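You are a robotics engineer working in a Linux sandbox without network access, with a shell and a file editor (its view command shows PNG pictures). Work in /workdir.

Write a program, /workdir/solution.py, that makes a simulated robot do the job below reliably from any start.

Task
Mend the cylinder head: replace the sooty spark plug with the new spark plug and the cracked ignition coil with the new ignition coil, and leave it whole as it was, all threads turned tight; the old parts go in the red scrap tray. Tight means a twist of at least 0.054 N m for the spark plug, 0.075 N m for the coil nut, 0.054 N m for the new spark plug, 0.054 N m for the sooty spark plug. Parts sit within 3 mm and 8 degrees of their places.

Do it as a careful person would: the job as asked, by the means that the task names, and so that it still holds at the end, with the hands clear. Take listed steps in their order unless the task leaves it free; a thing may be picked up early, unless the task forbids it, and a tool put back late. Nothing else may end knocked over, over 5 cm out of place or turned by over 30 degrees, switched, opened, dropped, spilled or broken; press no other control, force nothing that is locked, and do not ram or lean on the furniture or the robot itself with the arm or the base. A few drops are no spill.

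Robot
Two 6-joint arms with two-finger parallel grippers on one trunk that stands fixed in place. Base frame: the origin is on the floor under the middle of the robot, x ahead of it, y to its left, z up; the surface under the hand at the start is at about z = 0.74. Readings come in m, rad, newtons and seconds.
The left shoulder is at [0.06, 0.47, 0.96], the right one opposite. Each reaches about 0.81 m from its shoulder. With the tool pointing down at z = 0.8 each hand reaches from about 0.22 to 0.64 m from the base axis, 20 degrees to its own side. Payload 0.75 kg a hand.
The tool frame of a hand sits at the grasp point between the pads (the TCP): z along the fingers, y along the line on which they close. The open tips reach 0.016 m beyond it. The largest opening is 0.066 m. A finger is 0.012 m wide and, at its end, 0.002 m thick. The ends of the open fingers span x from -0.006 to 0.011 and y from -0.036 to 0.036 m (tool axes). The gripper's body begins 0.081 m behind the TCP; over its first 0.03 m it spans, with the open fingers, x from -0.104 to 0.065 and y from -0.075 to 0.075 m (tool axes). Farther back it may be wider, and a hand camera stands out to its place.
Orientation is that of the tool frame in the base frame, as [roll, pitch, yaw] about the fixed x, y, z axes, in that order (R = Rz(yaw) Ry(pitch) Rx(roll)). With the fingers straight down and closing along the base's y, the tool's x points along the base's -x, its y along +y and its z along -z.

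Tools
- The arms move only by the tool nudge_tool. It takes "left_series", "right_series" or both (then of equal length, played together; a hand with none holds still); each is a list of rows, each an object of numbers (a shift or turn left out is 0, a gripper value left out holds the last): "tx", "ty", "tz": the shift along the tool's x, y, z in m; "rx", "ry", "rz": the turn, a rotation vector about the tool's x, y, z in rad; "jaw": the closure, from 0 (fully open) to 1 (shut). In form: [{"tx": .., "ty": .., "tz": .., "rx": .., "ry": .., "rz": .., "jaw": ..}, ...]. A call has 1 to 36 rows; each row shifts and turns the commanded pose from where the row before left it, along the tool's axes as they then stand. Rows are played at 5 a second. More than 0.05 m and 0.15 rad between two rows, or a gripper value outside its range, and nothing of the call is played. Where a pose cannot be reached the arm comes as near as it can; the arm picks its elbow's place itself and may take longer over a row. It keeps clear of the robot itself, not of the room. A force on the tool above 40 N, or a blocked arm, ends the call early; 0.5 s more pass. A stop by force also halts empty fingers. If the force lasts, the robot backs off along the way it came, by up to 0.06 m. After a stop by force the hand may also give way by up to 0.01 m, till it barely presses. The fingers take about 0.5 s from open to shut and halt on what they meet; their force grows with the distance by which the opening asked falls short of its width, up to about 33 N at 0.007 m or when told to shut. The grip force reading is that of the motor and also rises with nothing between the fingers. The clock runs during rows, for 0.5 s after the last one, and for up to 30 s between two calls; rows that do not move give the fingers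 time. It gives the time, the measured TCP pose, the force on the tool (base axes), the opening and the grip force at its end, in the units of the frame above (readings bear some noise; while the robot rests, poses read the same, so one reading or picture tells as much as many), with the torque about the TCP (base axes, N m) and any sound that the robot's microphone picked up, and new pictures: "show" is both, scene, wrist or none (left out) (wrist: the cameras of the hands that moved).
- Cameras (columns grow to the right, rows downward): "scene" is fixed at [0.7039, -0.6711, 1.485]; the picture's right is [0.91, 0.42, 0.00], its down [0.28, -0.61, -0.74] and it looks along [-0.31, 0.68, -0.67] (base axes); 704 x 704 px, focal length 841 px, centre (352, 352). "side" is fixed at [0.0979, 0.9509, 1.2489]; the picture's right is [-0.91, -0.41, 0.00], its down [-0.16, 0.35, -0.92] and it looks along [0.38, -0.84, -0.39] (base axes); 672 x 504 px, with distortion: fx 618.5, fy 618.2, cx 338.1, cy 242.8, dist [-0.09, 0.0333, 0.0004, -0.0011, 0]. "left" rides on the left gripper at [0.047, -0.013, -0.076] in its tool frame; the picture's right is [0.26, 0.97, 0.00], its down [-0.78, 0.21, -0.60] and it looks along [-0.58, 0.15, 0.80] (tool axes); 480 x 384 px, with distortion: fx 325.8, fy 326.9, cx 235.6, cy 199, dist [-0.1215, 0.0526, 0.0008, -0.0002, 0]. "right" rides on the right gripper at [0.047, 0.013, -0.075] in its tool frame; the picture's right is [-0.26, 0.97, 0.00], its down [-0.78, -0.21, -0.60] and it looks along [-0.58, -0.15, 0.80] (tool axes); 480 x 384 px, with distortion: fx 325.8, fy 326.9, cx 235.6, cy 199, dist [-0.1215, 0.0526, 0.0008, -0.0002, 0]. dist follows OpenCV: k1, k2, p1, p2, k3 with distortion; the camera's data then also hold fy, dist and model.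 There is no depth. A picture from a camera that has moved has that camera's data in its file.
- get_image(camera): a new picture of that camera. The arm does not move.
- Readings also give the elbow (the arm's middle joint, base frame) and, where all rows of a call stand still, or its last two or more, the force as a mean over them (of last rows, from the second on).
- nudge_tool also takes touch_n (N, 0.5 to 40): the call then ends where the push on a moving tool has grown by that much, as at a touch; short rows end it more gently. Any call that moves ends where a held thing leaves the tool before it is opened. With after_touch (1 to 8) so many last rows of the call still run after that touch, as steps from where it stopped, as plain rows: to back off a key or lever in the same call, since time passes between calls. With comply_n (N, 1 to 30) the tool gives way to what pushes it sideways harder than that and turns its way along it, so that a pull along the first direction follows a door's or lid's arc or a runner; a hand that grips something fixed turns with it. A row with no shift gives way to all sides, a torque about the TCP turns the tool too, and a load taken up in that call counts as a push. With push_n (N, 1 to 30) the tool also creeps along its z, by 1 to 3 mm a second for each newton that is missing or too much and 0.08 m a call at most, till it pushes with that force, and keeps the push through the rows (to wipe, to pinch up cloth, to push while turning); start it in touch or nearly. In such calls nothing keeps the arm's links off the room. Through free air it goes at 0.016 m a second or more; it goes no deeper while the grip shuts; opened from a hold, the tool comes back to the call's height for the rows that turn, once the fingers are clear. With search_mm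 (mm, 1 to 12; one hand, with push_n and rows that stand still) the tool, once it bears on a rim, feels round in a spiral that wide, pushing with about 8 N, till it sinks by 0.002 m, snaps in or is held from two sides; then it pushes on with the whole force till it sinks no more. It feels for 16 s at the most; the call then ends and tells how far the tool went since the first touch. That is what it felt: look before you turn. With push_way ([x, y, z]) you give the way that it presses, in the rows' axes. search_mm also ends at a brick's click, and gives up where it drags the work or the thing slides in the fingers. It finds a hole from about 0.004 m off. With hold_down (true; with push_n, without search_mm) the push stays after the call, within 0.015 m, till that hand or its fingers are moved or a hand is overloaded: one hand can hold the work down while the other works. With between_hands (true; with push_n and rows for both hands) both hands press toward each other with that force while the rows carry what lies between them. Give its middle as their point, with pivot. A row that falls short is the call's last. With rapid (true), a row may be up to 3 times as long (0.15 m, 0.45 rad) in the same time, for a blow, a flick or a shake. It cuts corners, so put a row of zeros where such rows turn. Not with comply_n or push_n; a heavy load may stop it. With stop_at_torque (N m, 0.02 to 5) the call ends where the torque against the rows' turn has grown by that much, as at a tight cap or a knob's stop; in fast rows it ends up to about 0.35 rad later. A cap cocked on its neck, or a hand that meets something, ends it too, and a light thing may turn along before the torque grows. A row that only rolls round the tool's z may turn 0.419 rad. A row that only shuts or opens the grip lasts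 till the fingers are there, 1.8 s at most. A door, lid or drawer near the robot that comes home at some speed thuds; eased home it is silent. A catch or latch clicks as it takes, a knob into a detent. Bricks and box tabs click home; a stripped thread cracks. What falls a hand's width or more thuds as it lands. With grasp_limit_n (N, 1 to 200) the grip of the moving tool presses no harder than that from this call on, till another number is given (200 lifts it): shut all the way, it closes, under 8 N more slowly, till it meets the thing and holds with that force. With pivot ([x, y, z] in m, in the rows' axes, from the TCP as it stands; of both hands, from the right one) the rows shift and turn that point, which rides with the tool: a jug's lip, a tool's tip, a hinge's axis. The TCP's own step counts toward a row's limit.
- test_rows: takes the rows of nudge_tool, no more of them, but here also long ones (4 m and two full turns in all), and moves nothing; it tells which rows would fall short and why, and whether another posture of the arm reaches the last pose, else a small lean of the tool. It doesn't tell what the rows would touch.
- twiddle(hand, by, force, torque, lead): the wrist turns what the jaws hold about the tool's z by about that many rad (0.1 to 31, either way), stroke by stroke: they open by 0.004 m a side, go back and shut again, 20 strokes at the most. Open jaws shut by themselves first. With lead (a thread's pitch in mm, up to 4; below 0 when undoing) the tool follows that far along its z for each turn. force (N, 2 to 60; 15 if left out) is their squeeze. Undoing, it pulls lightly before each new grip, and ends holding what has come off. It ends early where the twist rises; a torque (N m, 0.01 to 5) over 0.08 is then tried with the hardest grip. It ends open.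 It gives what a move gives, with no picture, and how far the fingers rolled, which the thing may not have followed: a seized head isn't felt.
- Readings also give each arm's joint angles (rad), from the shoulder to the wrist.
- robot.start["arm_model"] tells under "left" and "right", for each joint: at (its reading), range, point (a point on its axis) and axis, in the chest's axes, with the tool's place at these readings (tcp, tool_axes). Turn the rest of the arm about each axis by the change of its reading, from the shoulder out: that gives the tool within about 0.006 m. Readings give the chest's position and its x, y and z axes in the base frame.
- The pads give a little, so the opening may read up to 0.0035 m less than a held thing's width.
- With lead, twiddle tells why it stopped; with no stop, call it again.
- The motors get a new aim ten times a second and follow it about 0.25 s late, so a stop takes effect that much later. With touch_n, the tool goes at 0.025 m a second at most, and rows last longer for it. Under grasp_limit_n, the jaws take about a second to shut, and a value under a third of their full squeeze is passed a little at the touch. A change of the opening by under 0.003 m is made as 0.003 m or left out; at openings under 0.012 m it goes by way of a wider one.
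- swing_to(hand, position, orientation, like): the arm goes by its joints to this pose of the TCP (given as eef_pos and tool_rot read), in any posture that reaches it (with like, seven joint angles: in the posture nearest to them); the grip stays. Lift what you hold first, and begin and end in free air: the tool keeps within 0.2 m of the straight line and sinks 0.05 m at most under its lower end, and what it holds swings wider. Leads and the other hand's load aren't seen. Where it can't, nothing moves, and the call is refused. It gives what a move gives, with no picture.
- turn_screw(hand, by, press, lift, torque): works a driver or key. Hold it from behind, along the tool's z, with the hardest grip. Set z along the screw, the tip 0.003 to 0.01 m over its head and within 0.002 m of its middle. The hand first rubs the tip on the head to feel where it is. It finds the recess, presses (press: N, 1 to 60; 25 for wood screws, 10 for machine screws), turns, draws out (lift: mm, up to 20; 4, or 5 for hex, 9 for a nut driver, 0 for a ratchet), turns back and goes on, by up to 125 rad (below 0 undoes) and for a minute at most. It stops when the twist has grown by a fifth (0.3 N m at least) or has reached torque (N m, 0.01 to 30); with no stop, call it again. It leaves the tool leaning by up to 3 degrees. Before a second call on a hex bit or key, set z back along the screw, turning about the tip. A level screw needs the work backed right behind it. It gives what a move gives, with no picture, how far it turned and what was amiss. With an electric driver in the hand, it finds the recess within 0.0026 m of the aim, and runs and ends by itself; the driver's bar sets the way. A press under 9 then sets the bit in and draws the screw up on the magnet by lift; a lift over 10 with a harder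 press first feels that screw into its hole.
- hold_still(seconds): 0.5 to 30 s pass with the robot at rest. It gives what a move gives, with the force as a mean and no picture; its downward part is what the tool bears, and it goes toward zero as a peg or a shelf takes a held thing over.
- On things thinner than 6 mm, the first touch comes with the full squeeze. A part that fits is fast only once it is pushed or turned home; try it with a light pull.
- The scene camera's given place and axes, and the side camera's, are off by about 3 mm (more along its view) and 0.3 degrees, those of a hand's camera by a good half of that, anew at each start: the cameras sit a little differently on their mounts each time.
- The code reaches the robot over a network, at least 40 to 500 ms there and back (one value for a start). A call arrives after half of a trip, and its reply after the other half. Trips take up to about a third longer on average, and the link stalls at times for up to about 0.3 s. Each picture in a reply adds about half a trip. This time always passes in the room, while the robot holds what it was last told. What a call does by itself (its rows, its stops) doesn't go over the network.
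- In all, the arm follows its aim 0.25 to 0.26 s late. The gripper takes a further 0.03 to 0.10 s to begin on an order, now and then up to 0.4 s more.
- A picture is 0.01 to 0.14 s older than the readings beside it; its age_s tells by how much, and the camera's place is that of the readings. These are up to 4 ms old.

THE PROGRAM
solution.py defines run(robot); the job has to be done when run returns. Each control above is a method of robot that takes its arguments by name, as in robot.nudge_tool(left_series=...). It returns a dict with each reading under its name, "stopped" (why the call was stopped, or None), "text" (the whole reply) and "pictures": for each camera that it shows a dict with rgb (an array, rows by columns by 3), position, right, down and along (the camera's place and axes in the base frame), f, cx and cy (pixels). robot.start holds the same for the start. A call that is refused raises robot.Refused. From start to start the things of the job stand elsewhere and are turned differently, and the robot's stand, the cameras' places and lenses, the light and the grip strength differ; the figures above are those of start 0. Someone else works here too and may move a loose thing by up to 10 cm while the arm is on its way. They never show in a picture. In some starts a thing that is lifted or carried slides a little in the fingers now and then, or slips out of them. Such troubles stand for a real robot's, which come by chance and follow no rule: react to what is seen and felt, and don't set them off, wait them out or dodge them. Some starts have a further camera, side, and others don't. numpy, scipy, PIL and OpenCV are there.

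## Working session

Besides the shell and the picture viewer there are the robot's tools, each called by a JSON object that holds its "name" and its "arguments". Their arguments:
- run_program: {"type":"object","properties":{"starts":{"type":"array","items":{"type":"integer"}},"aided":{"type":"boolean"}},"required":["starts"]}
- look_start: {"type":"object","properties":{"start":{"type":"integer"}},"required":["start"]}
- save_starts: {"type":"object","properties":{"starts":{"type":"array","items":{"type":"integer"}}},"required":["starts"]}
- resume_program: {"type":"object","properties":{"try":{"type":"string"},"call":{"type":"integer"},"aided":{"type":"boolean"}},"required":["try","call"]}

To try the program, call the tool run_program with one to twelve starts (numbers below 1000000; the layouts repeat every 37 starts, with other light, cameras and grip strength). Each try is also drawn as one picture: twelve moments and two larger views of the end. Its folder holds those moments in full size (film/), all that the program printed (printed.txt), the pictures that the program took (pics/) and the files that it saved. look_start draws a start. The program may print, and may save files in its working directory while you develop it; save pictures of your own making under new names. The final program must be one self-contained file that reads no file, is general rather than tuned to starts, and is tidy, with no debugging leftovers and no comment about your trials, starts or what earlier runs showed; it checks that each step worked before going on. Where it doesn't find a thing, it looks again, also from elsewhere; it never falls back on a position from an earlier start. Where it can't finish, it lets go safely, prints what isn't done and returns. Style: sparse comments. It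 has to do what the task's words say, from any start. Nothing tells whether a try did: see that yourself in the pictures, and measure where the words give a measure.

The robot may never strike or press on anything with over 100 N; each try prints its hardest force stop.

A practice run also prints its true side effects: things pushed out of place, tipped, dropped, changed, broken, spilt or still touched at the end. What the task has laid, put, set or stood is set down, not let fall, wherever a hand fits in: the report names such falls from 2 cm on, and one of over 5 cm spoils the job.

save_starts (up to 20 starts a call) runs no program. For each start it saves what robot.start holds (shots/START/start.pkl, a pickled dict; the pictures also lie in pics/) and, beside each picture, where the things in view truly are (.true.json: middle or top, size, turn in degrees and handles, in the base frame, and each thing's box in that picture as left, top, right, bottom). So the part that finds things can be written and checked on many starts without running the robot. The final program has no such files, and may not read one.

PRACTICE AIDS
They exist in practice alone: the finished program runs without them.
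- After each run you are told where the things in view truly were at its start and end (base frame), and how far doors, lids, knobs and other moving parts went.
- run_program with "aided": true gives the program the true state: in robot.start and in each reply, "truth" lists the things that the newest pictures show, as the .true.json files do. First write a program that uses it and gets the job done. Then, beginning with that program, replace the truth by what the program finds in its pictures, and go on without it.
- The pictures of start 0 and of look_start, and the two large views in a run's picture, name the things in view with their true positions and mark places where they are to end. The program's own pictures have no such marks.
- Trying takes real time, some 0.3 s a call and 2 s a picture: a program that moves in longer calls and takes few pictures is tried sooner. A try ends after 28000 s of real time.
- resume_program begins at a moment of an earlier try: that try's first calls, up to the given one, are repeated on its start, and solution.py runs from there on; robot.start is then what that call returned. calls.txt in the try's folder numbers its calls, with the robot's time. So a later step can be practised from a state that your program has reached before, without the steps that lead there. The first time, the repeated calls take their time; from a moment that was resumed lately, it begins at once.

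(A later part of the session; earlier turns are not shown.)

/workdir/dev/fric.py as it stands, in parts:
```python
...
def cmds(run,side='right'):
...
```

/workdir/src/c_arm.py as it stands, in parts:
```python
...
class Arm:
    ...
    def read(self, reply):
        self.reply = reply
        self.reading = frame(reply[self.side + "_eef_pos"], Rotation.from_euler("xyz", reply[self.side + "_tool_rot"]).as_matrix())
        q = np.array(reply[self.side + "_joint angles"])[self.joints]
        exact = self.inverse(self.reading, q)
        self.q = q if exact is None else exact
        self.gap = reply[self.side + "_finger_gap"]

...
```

```bash
cd /workdir; cat runs/011_start10/trace.txt | cut -c1-200 | tail -120; cat dev/dry.py; cat dev/m.py
```

```text
#10 28s R survey_head  12r g66.0 F[1 1 1] T0.01
    at [-40.7 -10.3 197.7] miss [-0.7 -0.3 -2.3] 0.4
    fit59 n1182 q0.76 d [ 0.6  0.1  0.2  0.  -0.1  0.1]
#11 31s R find_block  8r g66.0 F[ 1  1 -1] T0.01
    at [-115.5  -60.1  302. ] miss [-1.7  1.3  1. ] 0.6
    footprint [  -8.9 -134.5    0. ] -25 1.23
    fit12 n225 q0.86 d [ 5.2  0.1 -2.   0.2 -0.3  0.8]
    fit12 n209 q0.42 d [-4.8 -0.1 -1.3  0.1 -0.3  1. ]
#12 34s L ready_left  1r g66.0 F[ 1 -1  0] T0.02
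    fit8 n277 q0.98 d [0.3 2.  1.  0.2 0.2 0.2]
#13 35s L ready_left  1r g24.1 F[1 0 1] T0.01
    fit8 n320 q0.95 d [-0.  -0.   0.2  0.  -0.1  0. ]
#14 37s L ready_left  1r g44.9 F[ 2 -2  1] T0.0
    fit8 n302 q0.96 d [ 0.1 -0.  -0.   0.  -0.1 -0.1]
#15 38s L ready_left  1r g66.0 F[1 0 1] T-0.04
    fit8 n235 q0.97 d [-0.1  0.  -0.  -0.   0.   0. ]
#16 42s L ready_left  10r g66.0 F[-2  2 -1] T-0.01
    at [-51.3 441.6 277.3] miss [ 0.   3.3 -3.6] 0.2
    fit59 n434 q0.71 d [ -3.1 -13.4  21.5  -2.5   0.6   0.4]
#17 45s L ready_left  10r g66.0 F[-1  2 -1] T0.01
    at [-81.6 358.5 279.8] miss [ 0.1  0.  -1.1] 0.4
    fit59 n253 q0.81 d [ 0.1 -0.3 -1.3  0.   0.2 -0. ]
#18 48s L find_tray  8r g66.0 F[1 0 0] T0.01
    at [-80.8 568.7 301.1] miss [-0.2  0.2  0.1] 0.6
    footprint [-38.7 373.6   0. ] 0 0.81
CHECKPOINT a 18
#19 52s R reach_for  10r g22.1 F[0 0 1] T-0.04
    at [-30.5 -22.8 181.6] miss [ 0.5 -0.8 -0.4] 0.4
    fit59 n820 q0.80 d [ 0.2 -0.1 -0.  -0.  -0.1 -0. ]
#20 54s R reach_for  4r g22.1 F[1 0 1] T0.0
    at [-30.1 -22.4 160.8] miss [ 0.9 -0.4  0.8] 0.1
#21 55s R reach_for  2r g22.1 F[0 0 0] T-0.01
    at [-30.9 -23.3 158.2] miss [ 0.1 -1.3 -1.8] 0.1
#22 56s R reach_for  2r g22.1 F[-2  0 -2] T-0.05
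    at [-31.3 -23.1 159.4] miss [-0.3 -1.1 -0.6] 0.3
#23 65s R strokes  27r g12.2 F[-4 -4  1] T-0.02 CN<-31,-22,147 y143 t0>
#24 66s R undo_nut  1r g19.5 F[-4 -2  5] T-0.05
    at [-31.  -23.1 161.8] miss [ 0.  -1.1  0.8] 0.4
#25 75s R strokes  29r g12.2 F[0 1 1] T0.01 CN<-31,-22,148 y23 t0>
#26 76s R undo_nut  1r g19.5 F[-5 -4  2] T-0.02
    at [-31.2 -22.9 161.6] miss [-0.2 -0.9 -0.2] 0.4
#27 85s R strokes  29r g11.9 F[-4 -2  4] T-0.06 CN<-31,-22,149 y-98 t0>
#28 86s R undo_nut  1r g19.8 F[1 1 0] T-0.04
    at [-31.6 -22.4 162.1] miss [-0.6 -0.4 -0.7] 0.2
#29 95s R strokes  29r g12.2 F[ 0 -1  0] T-0.02 CN<-31,-22,150 y143 t0>
#30 96s R undo_nut  1r g20.1 F[-2 -2  0] T0.0
    at [-31.1 -21.8 163.5] miss [-0.1  0.2 -0.3] 0.5
#31 106s R strokes  29r g11.9 F[-5 -3  4] T-0.03 CN<-31,-22,150 y20 t0>
#32 107s R undo_nut  1r g19.8 F[ 1  0 -1] T0.0 CN<-31,-22,150 y21 t0>
    at [-30.  -21.8 164.4] miss [ 1.   0.2 -0.3] 0.2
#33 116s R strokes  29r g13.5 F[0 0 2] T0.0 CN<-31,-22,151 y-80 t0>
#34 117s R undo_nut  1r g19.5 F[-2 -2  0] T-0.04 CN<-31,-22,151 y-79 t0>
    at [-30.3 -20.8 166.5] miss [0.7 1.2 0.8] 0.5
#35 126s R strokes  29r g12.2 F[-5 -3  8] T-0.05 CN<-31,-22,152 y139 t0>
#36 127s R undo_nut  1r g20.1 F[ 3  2 -1] T0.0
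    at [-30.7 -20.9 166.3] miss [ 0.3  1.1 -0.3] 0.6
#37 136s R strokes  29r g11.9 F[1 2 0] T-0.01 CN<-31,-22,153 y21 t0>
#38 137s R undo_nut  1r g11.9 F[2 2 0] T0.01
#39 139s R lifts  5r g11.9 F[  6   5 -22] T0.02
    at [-31.1 -21.5 169.8] miss [-0.3 -0.6 -7.6] 0.6
#40 140s R lifts  2r g11.9 F[ 2  1 -4] T0.02
    at [-30.8 -21.6 169.8] miss [ 0.  -0.7  2.4] 0.4
#41 142s R undo_nut  1r g20.1 F[-1  0  2] T-0.02
#42 143s R undo_nut  1r g20.1 F[1 0 1] T0.0
    at [-29.7 -21.3 168.1] miss [1.3 0.7 1.1] 0.5
#43 152s R strokes  29r g11.9 F[1 1 3] T0.02 CN<-31,-22,153 y-99 t0>
#44 153s R undo_nut  1r g11.9 F[0 0 4] T0.02
#45 154s R lifts  5r g11.9 F[ 0 -1 -3] T0.01 CN<-30,-21,163 y-99 t0>
    at [-29.8 -20.8 175.6] miss [ 0.4  0.3 -0.7] 0.1
#46 pic
    fit3 n118 q0.52 d [ 0.2  0.3  1.8  0.2 -0.4  0. ]
CHECKPOINT b 46
#47 161s R park_nut  23r g11.9 F[0 0 1] T0.02 CN<60,-258,22 y-179 t1>
    at [  59.5 -256.9   34.8] miss [-0.5  3.1  0.8] 0.8
#48 163s R park_nut  7r touch=4 g11.9 F[0 0 6] T0.0 stopped in row 6 (right hand): the force on the tool changed by as much as was asked; the commanded pose now lies on the row's line, as far along as
    at [  58.6 -256.7   17.7] miss [-1.4  3.3  4.7] 0.9
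#49 164s R park_nut  1r g35.0 F[1 0 0] T-0.01 CN<59,-257,5 y-180 t0>
#50 166s R park_nut  4r g35.0 F[ 2  0 -1] T-0.05
    at [  56.2 -256.7   55.9] miss [-2.5 -0.2 -2. ] 0.3
CHECKPOINT c 50
#51 171s R reach_for  17r g45.9 F[1 1 1] T-0.02
    at [  0.5   0.  186.1] miss [-1.9 -1.7 -1.9] 0.8
    fit56 n709 q0.78 d [ 0.2  0.1  0.3  0.1 -0.   0. ]
#52 172s R reach_for  2r g45.9 F[1 1 0] T0.01
    at [  2.7   1.3 187.4] miss [ 0.3 -0.4 -0.6] 0.2
#53 174s R reach_for  4r g45.9 F[0 0 1] T0.0
    at [  2.    1.2 156.5] miss [-0.4 -0.5 -1.5] 0.3
#54 175s R reach_for  2r g45.9 F[ 1  1 -1] T0.02
    at [  2.1   1.4 156.4] miss [-0.4 -0.3 -1.6] 0.2
#55 176s R reach_for  2r g45.9 F[ 0  0 -2] T-0.01
    at [  2.3   0.7 157. ] miss [-0.1 -1.  -1. ] 0.4
#56 178s R pull_coil  1r g29.4 F[ 0  0 -3] T-0.02
#57 180s R pull_coil  8r g29.4 F[ 1  0 -4] T-0.02 heard: pop CIC<-5,-3,147 y-90 t0>
    at [  1.1   1.  173.2] miss [-0.5 -0.4 -3.7] 0.1
#58 182s R pull_coil  7r g29.4 F[-1  0 -2] T0.0 CIC<-5,-3,178 y-90 t0>
    at [  1.5   1.2 204.5] miss [-0.1 -0.2 -2.3] 0.4
CHECKPOINT d 58
#59 185s R hand_over  10r g29.4 F[ 3  2 -2] T0.01 CIC<-89,2,225 y-125 t1>
    at [-81.3   1.9 251.5] miss [-0.9  1.9  1.5] 0.4
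#60 188s R hand_over  11r g29.4 F[-2 -2 -3] T0.07 CIC<-89,227,237 y-135 t45>
    at [-80.9 208.  255.3] miss [-0.6 -3.7 -2.5] 0.8
    fit4 n245 q0.60 d [ 0.3 -0.1  0.2 -0.3 -0.9 -0.3]
#61 193s L hand_over  14r g66.0 F[-2  1  0] T-0.08 CIC<-89,228,237 y-135 t45>
    at [-82.  263.7 253.6] miss [ 1.8  1.7 -2.4] 0.8
    fit12 n517 q0.41 d [-0.6 -0.6 -1.7 -0.9  0.5  0.9]
#62 195s L hand_over  4r g66.0 F[-1  3  0] T-0.07 CIC<-88,228,238 y-135 t45>
    at [-83.  237.1 228.7] miss [ 0.8 -0.2 -2.5] 0.2
#63 196s L hand_over  2r g66.0 F[ 2 -2 -1] T-0.02
    at [-83.1 237.5 228.4] miss [ 0.7  0.2 -2.8] 0.6
#64 197s L hand_over  2r g66.0 F[ 2 -2  0] T0.02
    at [-83.2 237.5 228.6] miss [ 0.6  0.2 -2.6] 0.2
#65 199s L hand_over  1r g17.2 F[ 2 -2  0] T-0.06 CIC<-89,228,238 y-135 t45>
Traceback (most recent call last):
  File "solution.py", line 1112, in run
    checkpoint(job,'c');job.pull_coil();checkpoint(job,'d');job.hand_over();job.discard()
                                                            ~~~~~~~~~~~~~^^
  File "solution.py", line 941, in hand_over
    raise Trouble("the left hand missed the " + part.name)
<run_path>.Trouble: the left hand missed the cracked ignition coil

"""kinematic dry run of solution.py with a dummy robot (catches typos)"""
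import sys,os,pickle,numpy as np
os.makedirs('/tmp/dry',exist_ok=True);os.chdir('/tmp/dry');open('trace.txt','w')
G={'__name__':'sol'};exec(compile(open('/workdir/solution.py').read(),'solution.py','exec'),G);globals().update({k:v for k,v in G.items() if k[0]!='_'})
import json,glob
n=int(sys.argv[1]);start=pickle.load(open(f'/workdir/shots/{n}/start.pkl','rb'))
start['truth']=json.load(open(glob.glob(f'/workdir/shots/{n}/pics/*scene*.true.json')[0]))['things']
O=np.array([t for t in start['truth'] if t['name']=='cylinder head'][0]['centre'])-[.022,.082,.074]
B=[t for t in start['truth'] if t['name']=='spares block'][0];BP=frame((*(B['centre']-O)[:2],0),(B['yaw']+90)*DEG*Z)
class R:
    class Refused(Exception): pass
    def __init__(s):
        s.start=start;s.r=dict(start,text='',stopped=None);s.k={h:Arm(s,h) for h in('left','right')};s.q={h:a.q for h,a in s.k.items()}
    def get_image(s,camera): return dict(pictures=start['pictures'],text='')
    def nudge_tool(s,rapid=False,**k):
        r=dict(s.r)
        for h,a in s.k.items():
            rows=k.get(h+'_series')
            if rows is None: continue
            assert 1<=len(rows)<=36,len(rows)
            P=a.forward(s.q[h])[0]
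            for w in rows:
                t=np.array([w.get(x,0) for x in('tx','ty','tz','rx','ry','rz')]);m=3 if rapid else 1
                assert length(t[:3])<=.05*m and (length(t[3:])<=.15*m or not t[:5].any() and abs(t[5])<=.419),t
                P=P@frame(t[:3],t[3:]);q=a.inverse(P,s.q[h]);assert q is not None,'reach';s.q[h]=q;r['time_s']+=.2
                if 'jaw' in w: r[h+'_finger_gap']=max(.066*(1-w['jaw']),getattr(s,'w',.013))
            r['time_s']+=.8;r[h+'_eef_pos']=P[:3,3];r[h+'_tool_rot']=Rotation.from_matrix(P[:3,:3]).as_euler('xyz');r[h+'_joint angles']=np.insert(s.q[h],2,0)
        s.r=r;return r
rb=R()
for a in (Arm,): a.PLAY=np.zeros(6)
def fit(s,view,shape,prior,cov,*a,**k): s.pose,s.cov,s.quality,s.count=prior,cov,.9,999
Fit.__init__=fit
def fh(s): s.left.go(downward((0.3,0.46,1.08),-0.3),pace=0.04);s.right.go(downward((0.34,-0.14,1.05)));s.right.base=frame(-O)
Job.find_head=fh
Arm.footprint=lambda s,m,d,half,h:(BP if half[1]<.08 else frame((-.043,.362,0)),.9)
tk=Arm.take
def take(s,p,width=None): rb.w=width or p.width;x=tk(s,p,width);rb.w=.0;return x
Arm.take=take
if 'lifts' in dir(Job):
    lf=Job.lifts;Job.lifts=lambda s,h:lf(s,h) and s.right.held is not s.new_plug or s.right.go(raised(s.right.pose,-h))
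run(rb);print('time',rb.r['time_s'])
import sys,cv2,numpy as np,glob
# m.py ncol width run:call[:x0,y0,x1,y1] ...   (overlay if there is one, else raw picture)
import pickle
nc,w=int(sys.argv[1]),int(sys.argv[2]);ims=[];run=None;LG={}
for a in sys.argv[3:]:
    p=a.split(':')
    if p[0]: run=glob.glob(f'/workdir/runs/{p[0]}')[0]
    raw=p[1].endswith('r');n=int(p[1].rstrip('r'));im=None if raw else cv2.imread(f'{run}/ov/{n:03d}.jpg')
    if im is None:
        if run not in LG: LG[run]={l[0]:l for l in pickle.load(open(run+'/log.pkl','rb'))}
        im=list(LG[run][n][3]['pictures'].values())[-1]['rgb'][...,::-1];im=(255*(cv2.resize(im,None,fx=2,fy=2,interpolation=cv2.INTER_CUBIC)/255.)**.7).astype(np.uint8)
    if len(p)>2: x0,y0,x1,y1=[2*int(v) for v in p[2].split(',')];im=im[y0:y1,x0:x1]
    im=cv2.resize(im,(w,int(w*.8)),interpolation=cv2.INTER_AREA);cv2.putText(im,run[-2:]+':'+str(n),(3,14),0,.5,(0,255,255),1);ims.append(im)
while len(ims)%nc: ims.append(0*ims[0])
cv2.imwrite('/workdir/dev/m.png',np.vstack([np.hstack(ims[i:i+nc]) for i in range(0,len(ims),nc)]))
```

View /workdir/start0/pics/000_scene.png

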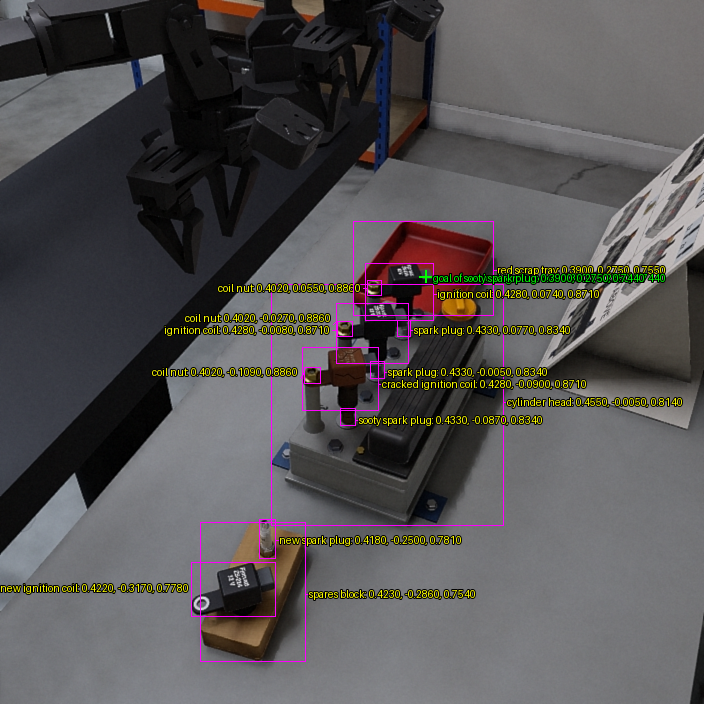

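```bash
cd /workdir; cat dev/fric.py dev/fric2.py dev/lib.py; python3 dev/fric2.py 2>&1 | tail -40; nproc; free -g
```

```text
exec(open('/workdir/dev/lib.py').read())
def cmds(run,side='right'):
    n=int(run.split('start')[1]);L=pickle.load(open(f'/workdir/runs/{run}/log.pkl','rb'))
    a=Arm(Fake(n%37),side);P=None;out=[]
    for k,name,kw,r in L:
        if name!='nudge_tool' or side+'_series' not in kw: continue
        q0=a.q.copy()
        if P is None: P=a.reading.copy()
        for w in kw[side+'_series']:
            t=np.array([w.get(x,0) for x in('tx','ty','tz','rx','ry','rz')]);P=P@frame(t[:3],t[3:])
        a.read(r)
        if r['stopped']: P=a.reading.copy();continue
        qc=a.inverse(P,a.q);out.append((k,a.q.copy(),a.q-q0,qc-a.q,len(kw[side+'_series'])))
    return out
if __name__=='__main__':
    np.set_printoptions(precision=1,suppress=True)
    for run in sys.argv[1:]:
        print(run)
        for k,q,dq,d,n in cmds(run): 
            if np.abs(dq[:5]).max()>1e-4 or n>1: print(k,n,q[1:3].round(2).tolist(),'moved',dq[:5]*1e3,'lead',d[:5]*1e3)
import sys;args=sys.argv[1:];sys.argv=sys.argv[:1]
__name__='x';exec(open('/workdir/dev/fric.py').read())
def data(run,side):
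    n=int(run.split('start')[1]);L=pickle.load(open(f'/workdir/runs/{run}/log.pkl','rb'))
    a=Arm(Fake(n%37),side);P=None;out=[];seg=0
    for k,name,kw,r in L:
        if name!='nudge_tool' or side+'_series' not in kw: continue
        q0=a.q.copy()
        if P is None: P=a.reading.copy();qq=a.q
        Q=[qq]
        for w in kw[side+'_series']:
            t=np.array([w.get(x,0) for x in('tx','ty','tz','rx','ry','rz')]);P=P@frame(t[:3],t[3:])
            x=a.inverse(P,Q[-1]);Q.append(Q[-1] if x is None else x)
        a.read(r);qq=Q[-1]
        if r['stopped'] or 'out of reach' in r['text']: P=a.reading.copy();qq=a.q;seg+=1;continue
        Q=np.array(Q);s=np.zeros(6)
        for j in range(6):
            d=Q[-1,j]-Q[::-1,j];i=np.argmax(np.abs(d)>.035)
            if np.abs(d[i])>.035 and (d[:i]*np.sign(d[i])>=-1e-3).all(): s[j]=np.sign(d[i])
        pose,J=a.forward(a.q)
        out.append((seg,a.q.copy(),s,Q[-1]-a.q,np.abs(J[2,1]),np.abs(J[2,2]),len(Q)))
    return out
np.set_printoptions(precision=1,suppress=True)
for run in args:
  for side in('right','left'):
    D=data(run,side);res=[]
    for j in range(6):
        R=[d for d in D if d[2][j]];segs=sorted({d[0] for d in R})
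        if len(R)<len(segs)+4: res.append('-');continue
        lev=lambda d:(d[4] if j==1 else d[5] if j==2 else 1)
        A=np.array([[d[2][j]*lev(d)]+([lev(d)] if j in(1,2) else [])+[d[0]==g for g in segs] for d in R],float);b=np.array([d[3][j] for d in R])*1e3
        x=np.linalg.lstsq(A,b,rcond=None)[0];res.append(f'{x[0]:.1f}'+(f'/{x[1]:.0f}' if j in(1,2) else '')+f'(±{np.std(A@x-b):.1f},{len(R)})')
    if set(res)!={'-'}: print(run,side[0],*res)
import pickle,sys
exec(''.join(open('/workdir/src/'+f).read() for f in('a_vision.py','b_models.py','c_arm.py','d_task.py')))
np.set_printoptions(precision=3,suppress=True,linewidth=200)
class Fake:
    def __init__(s,n): s.start=pickle.load(open(f'/workdir/shots/{n}/start.pkl','rb'))
2
               total        used        free      shared  buff/cache   available
Mem:               3           0           3           0           0           3
Swap:              0           0           0
```

```bash
cd /workdir; cat runs/011_start25/trace.txt | cut -c1-220 | sed -n 18,100p; python3 - <<'E'
import pickle
L=pickle.load(open('runs/011_start10/log.pkl','rb'))
for n in (47,48,57): print(L[n-1][3]['text'],'\n')
E
```

```text
#8 21s R survey_head  10r g66.0 F[1 1 2] T-0.01
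    at [-48.3  22.2 238.7] miss [ 1.7  2.2 -1.3] 0.3
    fit59 n933 q0.76 d [-0.1  0.8  0.1  0.   0.  -0.1]
#9 27s R survey_head  24r g66.0 F[ 3  2 -1] T0.01
    at [-30.  -29.6 209.5] miss [-0.   0.4 -0.5] 0.4
    fit59 n1516 q0.76 d [ 0.4  0.1 -0.3 -0.1 -0.1  0.1]
#10 32s R survey_head  12r g66.0 F[-2 -2  0] T-0.03
    at [-39.7  -9.9 201.5] miss [0.3 0.1 1.5] 0.3
    fit59 n1201 q0.78 d [-0.   0.2  0.2  0.1  0.   0.1]
#11 35s R reach_for  9r g22.4 F[0 0 0] T-0.04
    at [-30.1 -21.9 183.4] miss [0.9 0.1 1.4] 0.4
    fit59 n1055 q0.80 d [-0.   0.2  0.2 -0.1 -0.  -0. ]
#12 37s R reach_for  2r g22.4 F[2 1 0] T0.0
    at [-30.3 -23.2 180.5] miss [ 0.7 -1.2 -1.5] 0.2
#13 38s R reach_for  2r g22.4 F[1 1 0] T0.01
    at [-31.6 -22.2 181. ] miss [-0.6 -0.2 -1. ] 0.2
#14 40s R reach_for  4r g22.4 F[0 0 1] T0.06
    at [-31.2 -20.8 161.8] miss [-0.3  1.2  1.8] 0.5
#15 42s R reach_for  2r g22.4 F[-1 -2 -1] T-0.03
    at [-31.2 -22.2 159.2] miss [-0.3 -0.2 -0.8] 0.2
#16 43s R reach_for  2r g22.4 F[ 1  0 -2] T-0.01
    at [-30.7 -22.  159.9] miss [ 0.3  0.  -0.1] 0.2
#17 45s R   1r g13.9 F[-2 -1  0] T0.04
#18 46s R   3r g13.9 F[0 1 0] T-0.07
#19 48s R   3r g13.9 F[-2  1  0] T-0.13 CN<-31,-22,146 y-89 t0>
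#20 50s R   3r g13.9 F[-2 -1 -2] T-0.15 CN<-31,-22,146 y-87 t0>
#21 51s R   3r g13.9 F[-2 -1 -1] T-0.12 CN<-31,-22,146 y-86 t0>
#22 53s R   3r g13.9 F[ 1  1 -1] T-0.11
#23 54s R   3r g13.9 F[ 0  1 -1] T-0.1
#24 56s R   3r g13.9 F[1 1 0] T0.13
#25 58s R   3r g13.9 F[ 0  0 -3] T0.15 CN<-31,-22,146 y-88 t0>
#26 59s R   3r g13.9 F[ 1  1 -2] T0.13 CN<-31,-22,146 y-90 t0>
#27 61s R   3r g13.9 F[1 0 0] T0.17
#28 62s R   3r g13.9 F[ 0  0 -1] T0.17
#29 64s R   3r g13.9 F[-1  0 -2] T0.1
#30 65s R   3r g13.9 F[1 0 0] T0.1
#31 67s R   3r g13.6 F[ 0  0 -2] T0.04
#32 69s R   3r g13.6 F[0 0 0] T0.05
#33 70s R   3r g13.6 F[ 0  0 -3] T0.0
#34 72s R   3r g13.3 F[1 1 0] T0.02
#35 74s R   3r g13.3 F[1 0 0] T-0.06
#36 75s R   3r g12.9 F[0 1 0] T-0.16
#37 77s R   3r g12.6 F[-2  0  1] T-0.13
#38 79s R   5r g20.4 F[2 2 0] T0.04
    at [-30.9 -21.2 161.1] miss [0.1 0.8 1.1] 0.5
#39 80s R   1r g13.9 F[2 1 0] T0.0
#40 82s R   3r stop_=0.12 g12.2 F[0 0 0] T-0.07 stopped in row 2 (right hand): the torque grew by the amount asked; the commanded pose is now the measured one CN<-31,-22,146 y-68 t0>
#41 83s R   2r g21.1 F[0 0 1] T0.0 CN<-31,-22,146 y-66 t0>
    at [-32.  -22.1 159.7] miss [-1.  -0.1 -0.3] 0.9
#42 84s R   1r g12.2 F[-1 -1  6] T0.01 CN<-31,-22,146 y-64 t0>
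#43 86s R   3r stop_=2 g12.2 F[-4 -4 11] T0.13 CN<-31,-22,146 y-90 t0>
#44 89s R   11r g21.4 F[-2 -2  0] T-0.04
    at [-30.8 -23.2 158.5] miss [ 0.2 -1.2 -1.5] 1.3
#45 91s R   1r g13.9 F[-4 -3  8] T0.02
#46 92s R   3r stop_=2 g13.3 F[-6 -4  6] T0.25
#47 95s R   7r g21.4 F[2 1 1] T0.01
    at [-30.5 -21.3 159.1] miss [ 0.5  0.7 -0.9] 2.1
#48 97s R   3r g21.4 F[ 0  1 -2] T-0.02
    at [-30.8 -21.5 196. ] miss [-0.4 -0.3 -3.1] 0.6
#49 99s R find_block  8r g66.0 F[2 2 0] T0.0
    at [-114.3 -162.   300.6] miss [-3.3  0.3  2.1] 1.0
    footprint [  -4.4 -208.4    0. ] 30 1.25
    fit12 n215 q0.87 d [ 2.1 -2.4 -0.6 -0.3 -0.3  2.6]
    fit12 n223 q0.38 d [-1.8  2.2  0.3 -0.3 -0.3  2.8]
#50 104s R fetch_spare  7r g66.0 F[-2  0  0] T0.01
    at [ -25.  -177.3  138.2] miss [-3.9  1.5 -1. ] 0.9
    fit12 n367 q0.84 d [-1.1  0.4  0.4  0.1  0.5 -0.1]
#51 107s R reach_for  5r g34.0 F[1 0 2] T-0.06
    at [ -22.  -178.4   98.2] miss [0.1 0.5 0.5] 0.3
    fit12 n374 q0.84 d [ 0.4  0.1  0.1  0.  -0.2  0. ]
#52 109s R reach_for  4r g34.0 F[2 1 1] T0.01
    at [ -20.6 -179.5   69.6] miss [ 1.1 -0.8 -0.1] 0.3
#53 111s R reach_for  2r g34.0 F[ 2  0 -2] T-0.01
    at [ -22.3 -178.7   68.7] miss [-0.6 -0.  -1.1] 0.2
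#54 112s R reach_for  2r g34.0 F[-1  0 -1] T0.02
    at [ -22.3 -178.5   69.9] miss [-0.5  0.2  0.1] 0.2
#55 113s R fetch_spare  1r g8.8 F[ 0 -1  0] T0.02
#56 116s R fetch_spare  8r g8.8 F[ 0  0 -3] T-0.01 NSP<-21,-178,80 y-57 t0>
    at [ -22.5 -178.8  108.8] miss [-0.7 -0.5 -1.4] 0.2
    fit4 n83 q0.30 d [-0.8  0.1 -0.8  0.3  0.5  0. ]
#57 119s R   6r g8.8 F[1 0 0] T-0.01 NSP<-20,-178,41 y-57 t1>
    at [ -21.8 -178.4   70.5] miss [0.7 0.5 0.7] 0.3
#58 120s R   1r g29.9 F[1 1 1] T0.0 NSP<-20,-178,41 y-57 t0>
time_s: 160.8
left_eef_pos: [0.2951, 0.3281, 1.0439]
left_tool_rot: [-3.103, 0.044, 2.284]
left_wrist_force: [-0.6, -0.2, 0.1]
left_ft_torque: [0.04, -0.01, 0.01]
left_finger_gap: 0.066
left_gripper_force: 0.0
left_joint angles: [0.506, -0.295, 0.0, 1.936, 0.051, 1.473, -0.356]
left_elbow: [0.0329, 0.485, 1.2641]
right_eef_pos: [0.443, -0.4942, 0.7748]
right_tool_rot: [3.138, -0.007, -3.123]
right_wrist_force: [0.4, -0.3, 1.4]
right_ft_torque: [0.0, 0.09, 0.02]
right_finger_gap: 0.0119
right_gripper_force: 33.3
right_joint angles: [-0.065, 0.468, 0.0, 1.957, 0.003, 0.724, -0.087]
right_elbow: [0.2481, -0.4822, 1.2009]
right joints allow a turn about the tool's z of: [3.142, -2.967]
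chest position: [0.0001, -0.0001, 0.9601]
chest axes: [[1.0, 0.0, 0.0], [0.0, 1.0, 0.0], [0.0, 0.0, 1.0]] 

time_s: 162.9
left_eef_pos: [0.2951, 0.3281, 1.0439]
left_tool_rot: [-3.103, 0.044, 2.284]
left_wrist_force: [0.2, 0.1, -0.4]
left_ft_torque: [0.0, -0.02, 0.02]
left_finger_gap: 0.066
left_gripper_force: 0.0
left_joint angles: [0.506, -0.295, 0.0, 1.936, 0.051, 1.473, -0.356]
left_elbow: [0.0329, 0.485, 1.2641]
right_eef_pos: [0.4422, -0.4939, 0.7577]
right_tool_rot: [3.138, -0.012, -3.123]
right_wrist_force: [-0.1, 0.5, 5.9]
right_ft_torque: [-0.02, -0.05, 0.0]
right_finger_gap: 0.0119
right_gripper_force: 33.3
right_joint angles: [-0.063, 0.513, 0.0, 1.958, 0.003, 0.686, -0.086]
right_elbow: [0.259, -0.483, 1.1919]
right joints allow a turn about the tool's z of: [3.142, -2.967]
chest position: [-0.0, -0.0, 0.9601]
chest axes: [[1.0, 0.0, 0.0001], [0.0, 1.0, -0.0001], [-0.0001, 0.0001, 1.0]]
stopped in row 6 (right hand): the force on the tool changed by as much as was asked; the commanded pose now lies on the row's line, as far along as the tool got 

time_s: 180.2
left_eef_pos: [0.2952, 0.3282, 1.0438]
left_tool_rot: [-3.103, 0.044, 2.284]
left_wrist_force: [-0.6, -0.6, -0.4]
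left_mean force: [-0.49, 0.0, -0.12]
left_ft_torque: [-0.01, 0.01, 0.0]
left_finger_gap: 0.066
left_gripper_force: 0.1
left_joint angles: [0.506, -0.295, 0.0, 1.936, 0.051, 1.473, -0.356]
left_elbow: [0.0329, 0.485, 1.2641]
right_eef_pos: [0.3845, -0.2372, 0.9125]
right_tool_rot: [-3.126, -0.011, -2.508]
right_wrist_force: [1.2, 0.1, -4.4]
right_mean force: [2.39, 1.78, -4.2]
right_ft_torque: [0.09, -0.16, -0.02]
right_finger_gap: 0.0294
right_gripper_force: 33.0
right_joint angles: [0.63, 0.239, 0.0, 1.761, -0.017, 1.152, 0.002]
right_elbow: [0.1641, -0.3938, 1.237]
right joints allow a turn about the tool's z of: [2.967, -2.967]
chest position: [0.0002, -0.0001, 0.9601]
chest axes: [[1.0, 0.0, -0.0001], [0.0, 1.0, 0.0], [0.0001, 0.0, 1.0]]
heard: pop 
```

```bash
cd /workdir; cat > /tmp/a.py <<'E'
import sys;sys.argv=sys.argv[:1];__name__='x'
exec(open('/workdir/dev/fric.py').read())
L={l[0]:l for l in pickle.load(open('/workdir/runs/011_start25/log.pkl','rb'))}
for k,q,dq,d,n in cmds('011_start25'):
    if 16<=k<=47: print(k,'moved %.0f lead %.1f'%(dq[5]*1e3,d[5]*1e3),L[k][3]['right_ft_torque'][2],L[k][3]['right_finger_gap'])
print(L[20][3]['text']);print(L[20][3].keys())
E
python3 /tmp/a.py; python3 dev/fric2.py 011_start10 011_start25 011_start8 011_start23
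```

```text
16 moved 1 lead 2.9 -0.01 0.0224
17 moved 2 lead 1.1 0.04 0.0139
18 moved -14 lead -14.7 -0.07 0.0139
19 moved -24 lead -20.9 -0.13 0.0139
20 moved -30 lead -20.6 -0.15 0.0139
21 moved -32 lead -18.8 -0.12 0.0139
22 moved -35 lead -13.9 -0.11 0.0139
23 moved -28 lead -15.5 -0.1 0.0139
24 moved 9 lead 15.9 0.13 0.0139
25 moved 35 lead 21.2 0.15 0.0139
26 moved 44 lead 16.7 0.13 0.0139
27 moved 32 lead 24.8 0.17 0.0139
28 moved 42 lead 22.4 0.17 0.0139
29 moved 47 lead 15.2 0.1 0.0139
30 moved 44 lead 11.5 0.1 0.0139
31 moved 41 lead 10.5 0.04 0.0136
32 moved 41 lead 9.5 0.05 0.0136
33 moved 44 lead 5.4 0.0 0.0136
34 moved 45 lead 0.7 0.02 0.0133
35 moved 42 lead -1.1 -0.06 0.0133
36 moved 51 lead -11.9 -0.16 0.0129
37 moved 31 lead -2.8 -0.13 0.0126
38 moved -392 lead 0.2 0.04 0.0204
39 moved 0 lead 0.0 0.0 0.0139
41 moved -98 lead 9.7 0.0 0.0211
42 moved -8 lead 17.4 0.01 0.0122
43 moved 982 lead 34.7 0.13 0.0122
44 moved -942 lead 12.3 -0.04 0.0214
45 moved -2 lead 14.7 0.02 0.0139
46 moved 962 lead 52.4 0.25 0.0133
47 moved -506 lead 13.2 0.01 0.0214
time_s: 49.5
left_eef_pos: [0.2956, 0.4605, 1.0786]
left_tool_rot: [-3.124, -0.002, 2.843]
left_wrist_force: [-0.1, 0.0, 0.0]
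left_mean force: [0.8, 0.24, 0.26]
left_ft_torque: [0.01, -0.02, -0.03]
left_finger_gap: 0.066
left_gripper_force: 0.1
left_joint angles: [0.028, -0.401, 0.0, 1.909, 0.016, 1.641, -0.271]
left_elbow: [-0.003, 0.472, 1.2591]
right_eef_pos: [0.351, -0.1591, 0.9016]
right_tool_rot: [3.105, 0.007, -2.049]
right_wrist_force: [-2.0, -0.8, -1.8]
right_mean force: [-1.3, -0.3, -1.66]
right_ft_torque: [0.07, 0.04, -0.15]
right_finger_gap: 0.0139
right_gripper_force: 33.0
right_joint angles: [0.801, 0.328, 0.0, 1.667, 0.04, 1.152, -0.307]
right_elbow: [0.1669, -0.36, 1.225]
right joints allow a turn about the tool's z of: [3.316, -2.618]
chest position: [-0.0001, 0.0, 0.9599]
chest axes: [[1.0, 0.0, -0.0001], [0.0, 1.0, 0.0], [0.0001, 0.0, 1.0]]
dict_keys(['stopped', 'text', 'time_s', 'left_eef_pos', 'left_tool_rot', 'left_wrist_force', 'left_mean force', 'left_ft_torque', 'left_finger_gap', 'left_gripper_force', 'left_joint angles', 'left_elbow', 'right_eef_pos', 'right_tool_rot', 'right_wrist_force', 'right_mean force', 'right_ft_torque', 'right_finger_gap', 'right_gripper_force', 'right_joint angles', 'right_elbow', "right joints allow a turn about the tool's z of", 'chest position', 'chest axes', 'truth', 'pictures'])
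011_start10 r 0.3(±2.4,9) 29.9/-36(±2.5,14) 25.4/-27(±3.8,10) - 4.2(±3.3,15) 3.4(±4.4,19)
011_start10 l -2.1(±1.5,6) 45.4/-76(±3.2,6) 24.1/124(±2.8,6) - 2.9(±5.2,5) -0.1(±3.8,5)
011_start25 r 1.5(±6.7,10) 30.3/-78(±3.9,22) 29.3/-62(±5.3,18) - 5.4(±4.4,22) 6.4(±9.1,31)
011_start25 l 0.7(±9.1,6) 23.9/-49(±3.1,8) 11.5/-23(±4.1,8) - 0.4(±1.5,6) 3.7(±5.2,7)
011_start8 r -1.4(±3.9,7) 30.8/-56(±2.0,7) 9.9/-440(±5.8,8) - 5.7(±2.4,6) 3.8(±6.1,11)
011_start23 r 1.3(±1.5,5) 23.0/-47(±2.2,8) 16.9/-47(±7.7,7) - 4.1(±4.0,6) 0.2(±5.0,7)
```

```bash
cd /workdir; python3 dev/fric.py 011_start10 011_start23 | cut -c1-150
```

```text
011_start10
2 6 [-0.18, 1.81] moved [-463.9   11.   366.6    4.7 -380.3] lead [-5.7  4.9 -0.9 -5.1  1.2]
3 1 [-0.18, 1.82] moved [-0.9 -0.4  1.7 -0.  -1.3] lead [-4.8  5.3 -2.7 -5.1  2.5]
4 1 [-0.18, 1.82] moved [-0.4  1.   4.7  0.2 -4.7] lead [-4.4  4.4 -7.3 -5.3  7.2]
5 1 [-0.17, 1.82] moved [-0.2  1.3 -1.   0.3  1.6] lead [-4.1  3.1 -6.4 -5.6  5.6]
6 1 [-0.17, 1.82] moved [ 0.   0.   0.3  0.  -0.3] lead [-4.1  3.  -6.7 -5.6  5.9]
7 9 [0.26, 1.27] moved [ 703.4  432.  -550.3  -15.4  115.9] lead [-2.7  3.1 -5.   2.9 -2.6]
8 9 [0.08, 1.74] moved [-124.1 -177.9  474.8   -5.7 -296. ] lead [ -0.3 -15.5  11.3   0.9 -12.8]
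9 24 [0.06, 1.88] moved [-137.4  -21.   134.3    2.5 -119.8] lead [ -1.  -15.   10.1  -0.5  -6.8]
10 12 [0.08, 1.89] moved [ 65.8  25.5  12.1  -7.3 -33.1] lead [-1.   2.7  4.6  3.9 -4.6]
11 8 [-0.3, 1.95] moved [  23.2 -381.1   57.7    8.7  309.8] lead [-7.7 -8.9 -8.1  2.5  3.8]
19 10 [0.11, 1.92] moved [ -70.8  405.7  -31.7   -3.7 -359.2] lead [-3.2  5.5  7.1  1.8 -6.9]
20 4 [0.14, 1.95] moved [ -0.5  32.   35.2   0.7 -71.1] lead [ 1.3  5.9 10.2  0.7 -9.8]
21 2 [0.14, 1.96] moved [ -0.2  -0.2  10.3  -1.2 -12.1] lead [ 2.2 -0.5  2.4  1.  -0.2]
22 2 [0.14, 1.96] moved [ 1.1  0.8 -5.8  0.1 10.9] lead [ 1.1 -4.1 -7.5  1.6 -1.5]
23 27 [0.14, 1.95] moved [ 0.5 -2.2 -5.3 -3.2  9.4] lead [  0.8  -2.   -2.    4.2 -11.1]
24 1 [0.14, 1.95] moved [-1.8 -0.1 -0.7  4.7  0.6] lead [  3.1  -6.3   8.9   2.7 -15.5]
25 29 [0.13, 1.96] moved [-0.3 -4.9  6.3  0.8 -9.2] lead [ 3.4 -1.5  2.6  1.9 -6.4]
26 1 [0.14, 1.95] moved [ 4.2  4.1 -4.8 -7.3  7.1] lead [-0.4  4.5 -5.8  4.3 -6.1]
27 29 [0.14, 1.95] moved [-1.7  2.  -3.6  3.4  4.5] lead [  1.3   2.4  -2.2   1.  -10.6]
28 1 [0.14, 1.95] moved [-0.  -4.8  5.8  3.9 -7.5] lead [  1.6 -15.1   3.4   4.4  -8. ]
29 29 [0.13, 1.96] moved [-5.  -5.7  2.5  4.9 -2.4] lead [ 6.6 -9.3  0.9 -0.6 -5.6]
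30 1 [0.13, 1.95] moved [ 5.5  1.5 -2.1 -4.9 -0.9] lead [  0.4   7.5 -12.2  -0.8   4.1]
31 29 [0.14, 1.95] moved [ 0.5  4.3 -8.5 -3.9 15. ] lead [ -0.1   3.2  -3.7   3.1 -10.9]
32 1 [0.14, 1.94] moved [ 0.5 -0.3 -0.4 -1.7 -5.1] lead [ -0.7 -17.6   6.3   7.7  -7.1]
33 29 [0.13, 1.95] moved [-1.7 -6.5  4.3  6.5 -2.1] lead [  1.  -11.1   1.9   1.2  -5. ]
34 1 [0.13, 1.95] moved [ 2.4  0.4 -4.  -2.4  1.4] lead [-0.8  6.9 -7.6  0.2  2. ]
35 29 [0.13, 1.94] moved [ 2.2  5.2 -6.7 -1.5 10.2] lead [-2.9  1.7 -0.9  1.7 -8.2]
36 1 [0.13, 1.94] moved [-0.9 -2.7  4.1 -0.1 -4.5] lead [ -5.9 -17.    6.1   3.9  -5. ]
37 29 [0.13, 1.95] moved [-2.2 -5.2  3.   4.9 -3.3] lead [ -3.6 -11.7   3.1  -1.   -1.7]
38 1 [0.13, 1.95] moved [ 0.2 -0.3  0.4  0.  -0.2] lead [ -3.8 -11.5   2.8  -1.   -1.6]
39 5 [0.13, 1.94] moved [-2.4  0.3 -9.6  3.2 19.2] lead [ -1.4 -31.3 -13.9  -4.1  12.1]
40 2 [0.12, 1.94] moved [ 0.5 -1.6  2.2 -2.5 -4.3] lead [  1.8 -29.4   8.4  -1.  -13. ]
41 1 [0.12, 1.94] moved [ 0.7 -1.8  2.4  0.  -3.5] lead [  1.1 -27.6   5.9  -1.1  -9.5]
42 1 [0.13, 1.94] moved [  0.6   3.4   1.9  -5.6 -10. ] lead [ 1.   6.2  3.8  0.4 -0.5]
43 29 [0.13, 1.94] moved [ 1.   5.5 -0.8  0.8  1.7] lead [-0.   0.7  4.6 -0.4 -2.2]
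44 1 [0.13, 1.94] moved [-0.4  0.4 -0.5  0.8  0.8] lead [ 0.3  0.3  5.1 -1.2 -3. ]
45 5 [0.12, 1.92] moved [  0.4 -12.6 -17.9  -0.6  31.2] lead [ -0.1 -18.   -7.6  -0.5   3.3]
47 23 [0.47, 1.96] moved [-695.9  347.8   35.6   19.9 -379.8] lead [-2.1  8.7  2.2 -9.3 -8.2]
49 1 [0.51, 1.96] moved [ 1.6 -0.4 -0.2 -3.1  0.5] lead [-1.6  0.4  0.2  3.1 -0.5]
50 4 [0.41, 1.96] moved [  0.7 -98.8   0.   -5.2 103.5] lead [ -2.  -11.3 -13.1   5.4   6.2]
51 17 [0.22, 1.74] moved [ 694.9 -191.9 -216.2  -20.2  405.2] lead [-3.3  9.1 -2.9 10.2 -2.4]
52 2 [0.22, 1.74] moved [-4.5  0.4 -6.5  7.6 -2.9] lead [ -4.9  -6.9 -12.1  13.   -1.4]
53 4 [0.26, 1.79] moved [ -0.3  43.4  49.9   1.5 -89.2] lead [-4.   5.4 -0.7 13.7 -2.4]
54 2 [0.26, 1.79] moved [-0.6 -0.7  1.4  2.2 -2.7] lead [ -3.4 -16.   -3.5  11.9  -0.7]
55 2 [0.26, 1.79] moved [ 1.1 -0.2 -1.8 -6.7  4.1] lead [ -3.2 -15.9 -12.7  13.4   0.5]
56 1 [0.26, 1.79] moved [ 1.4 -0.3  0.8  2.3 -0.5] lead [ -4.7 -15.6 -13.6  11.2   1. ]
57 8 [0.24, 1.76] moved [  0.1 -24.4 -24.2   0.4  50.5] lead [ -5.  -17.6 -19.9  10.6  11.5]
58 7 [0.2, 1.7] moved [  0.2 -33.9 -63.4   0.6 102.3] lead [ -5.5 -21.7 -16.8   9.6   6.4]
59 10 [-0.05, 1.86] moved [ 146.7 -253.5  164.4    0.6   71.5] lead [-10.6 -16.5  -2.9  11.6   1.6]
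60 11 [0.16, 1.78] moved [ 122.   212.6  -84.1  748.7 -626.3] lead [ -4.5   5.8 -25.5  24.9   1. ]
011_start23
2 9 [-0.17, 1.81] moved [ 969.  -207.2  306.2  -12.  -118.2] lead [-2.5  3.2 -8.2 14.2 -3.4]
3 1 [-0.17, 1.81] moved [-0.1  0.6 -1.  -0.   0.3] lead [-2.4  2.6 -7.2 14.2 -3.7]
4 1 [-0.17, 1.8] moved [ 0.1  1.6 -2.  -0.7 -3.6] lead [-2.4  0.9 -5.2 14.9 -0.1]
5 1 [-0.17, 1.8] moved [ 0.1  1.3 -1.7  0.   0.4] lead [-2.5 -0.4 -3.5 14.9 -0.5]
6 1 [-0.17, 1.8] moved [-0.1  0.3 -0.6 -0.   0.3] lead [-2.5 -0.7 -2.9 14.9 -0.9]
7 10 [0.26, 1.28] moved [ 705.5  431.  -520.     4.5   94.9] lead [ -5.6  -0.6 -28.9  18.5  13. ]
8 10 [0.58, 0.99] moved [-127.9  319.1 -296.    18.7  -19.5] lead [ -7.1  -5.3 -13.4  21.8   2.3]
9 24 [0.52, 1.2] moved [ -99.1  -60.3  214.7   12.4 -150.3] lead [ -4.7 -24.4 -12.8  15.7   2.8]
10 12 [0.54, 1.18] moved [ 45.8  18.3 -17.6 -14.  -16.1] lead [ -1.8  -1.1 -19.2  17.9   2.5]
11 9 [-0.3, 1.94] moved [ -16.4 -835.4  757.3    9.9   70.7] lead [-16.2 -10.2  -2.2  18.6   1.7]
19 12 [0.56, 1.23] moved [ -16.4  852.4 -707.7   -2.1 -121.4] lead [ -2.7   1.5 -13.8  17.5   0.8]
20 2 [0.56, 1.22] moved [  2.2   0.3 -14.7  -1.2  -0.6] lead [ -1.1 -19.6 -15.8  18.8   0.7]
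21 2 [0.55, 1.22] moved [ 0.6 -0.9  3.6  2.6  3. ] lead [ -2.  -19.1  -2.   18.3  -2.9]
22 4 [0.58, 1.26] moved [  0.1  26.1  39.4   0.5 -61.5] lead [-2.1 -5.8  2.3 16.2 -3.8]
23 2 [0.58, 1.27] moved [-0.5  0.2  6.5 -3.8 -3.5] lead [ -3.3 -31.6   0.9  17.5  -3.3]
24 2 [0.58, 1.27] moved [-0.6 -1.8  3.2  1.9 -3.5] lead [ -3.1 -30.1  -1.3  20.6  -0.6]
```

```bash
cd /workdir; python3 - <<'E'
import pickle
L=pickle.load(open('runs/011_start10/log.pkl','rb'))
for n in list(range(2,7))+list(range(19,23))+list(range(51,57)):
    r=L[n-1][3];print(n,r['right_eef_pos'],r['right_tool_rot'],r['right_joint angles'], r['pictures'].get('right',{}).get('position'))
E
```

```text
2 [0.3593, -0.4178, 1.0464] [3.138, -0.009, 3.142] [0.169, -0.176, 0.0, 1.813, 0.005, 1.513, 0.168] None
3 [0.3592, -0.4181, 1.046] [3.138, -0.009, 3.142] [0.168, -0.176, 0.0, 1.813, 0.005, 1.513, 0.166] [ 0.3121 -0.4056  1.1219]
4 [0.3592, -0.4182, 1.0443] [3.138, -0.01, 3.142] [0.168, -0.175, 0.0, 1.817, 0.005, 1.51, 0.166] [ 0.312  -0.4057  1.1207]
5 [0.3592, -0.4182, 1.0442] [3.138, -0.012, 3.141] [0.168, -0.175, 0.0, 1.819, 0.005, 1.51, 0.166] [ 0.312  -0.4056  1.1206]
6 [0.3592, -0.4182, 1.0441] [3.138, -0.012, 3.141] [0.168, -0.175, 0.0, 1.819, 0.005, 1.51, 0.166] [ 0.312  -0.4056  1.1205]
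19 [0.3528, -0.261, 0.9207] [-3.128, -0.009, -2.501] [0.628, 0.108, 0.0, 1.915, -0.014, 1.127, -0.007] [ 0.3066 -0.2778  0.9968]
20 [0.3533, -0.2606, 0.8998] [-3.129, -0.005, -2.508] [0.627, 0.141, 0.0, 1.95, -0.014, 1.056, 0.0] None
21 [0.3525, -0.2615, 0.8972] [-3.128, -0.003, -2.508] [0.627, 0.141, 0.0, 1.96, -0.017, 1.044, 0.002] None
22 [0.3521, -0.2613, 0.8984] [-3.128, -0.009, -2.508] [0.628, 0.141, 0.0, 1.957, -0.016, 1.054, 0.002] None
51 [0.3838, -0.2381, 0.9252] [-3.119, -0.014, -2.501] [0.634, 0.222, 0.0, 1.742, -0.024, 1.194, 0.002] [ 0.3376 -0.2539  1.0015]
52 [0.3861, -0.2369, 0.9268] [-3.126, -0.005, -2.508] [0.628, 0.222, 0.0, 1.735, -0.016, 1.192, 0.0] None
53 [0.3855, -0.237, 0.8958] [-3.128, -0.009, -2.508] [0.628, 0.264, 0.0, 1.787, -0.016, 1.1, 0.0] None
54 [0.3855, -0.2368, 0.8957] [-3.13, -0.007, -2.508] [0.628, 0.264, 0.0, 1.787, -0.014, 1.098, 0.0] None
55 [0.3858, -0.2375, 0.8963] [-3.124, -0.009, -2.508] [0.628, 0.264, 0.0, 1.785, -0.019, 1.101, 0.002] None
56 [0.3851, -0.2368, 0.8962] [-3.126, -0.009, -2.508] [0.63, 0.264, 0.0, 1.785, -0.017, 1.101, 0.003] None
```

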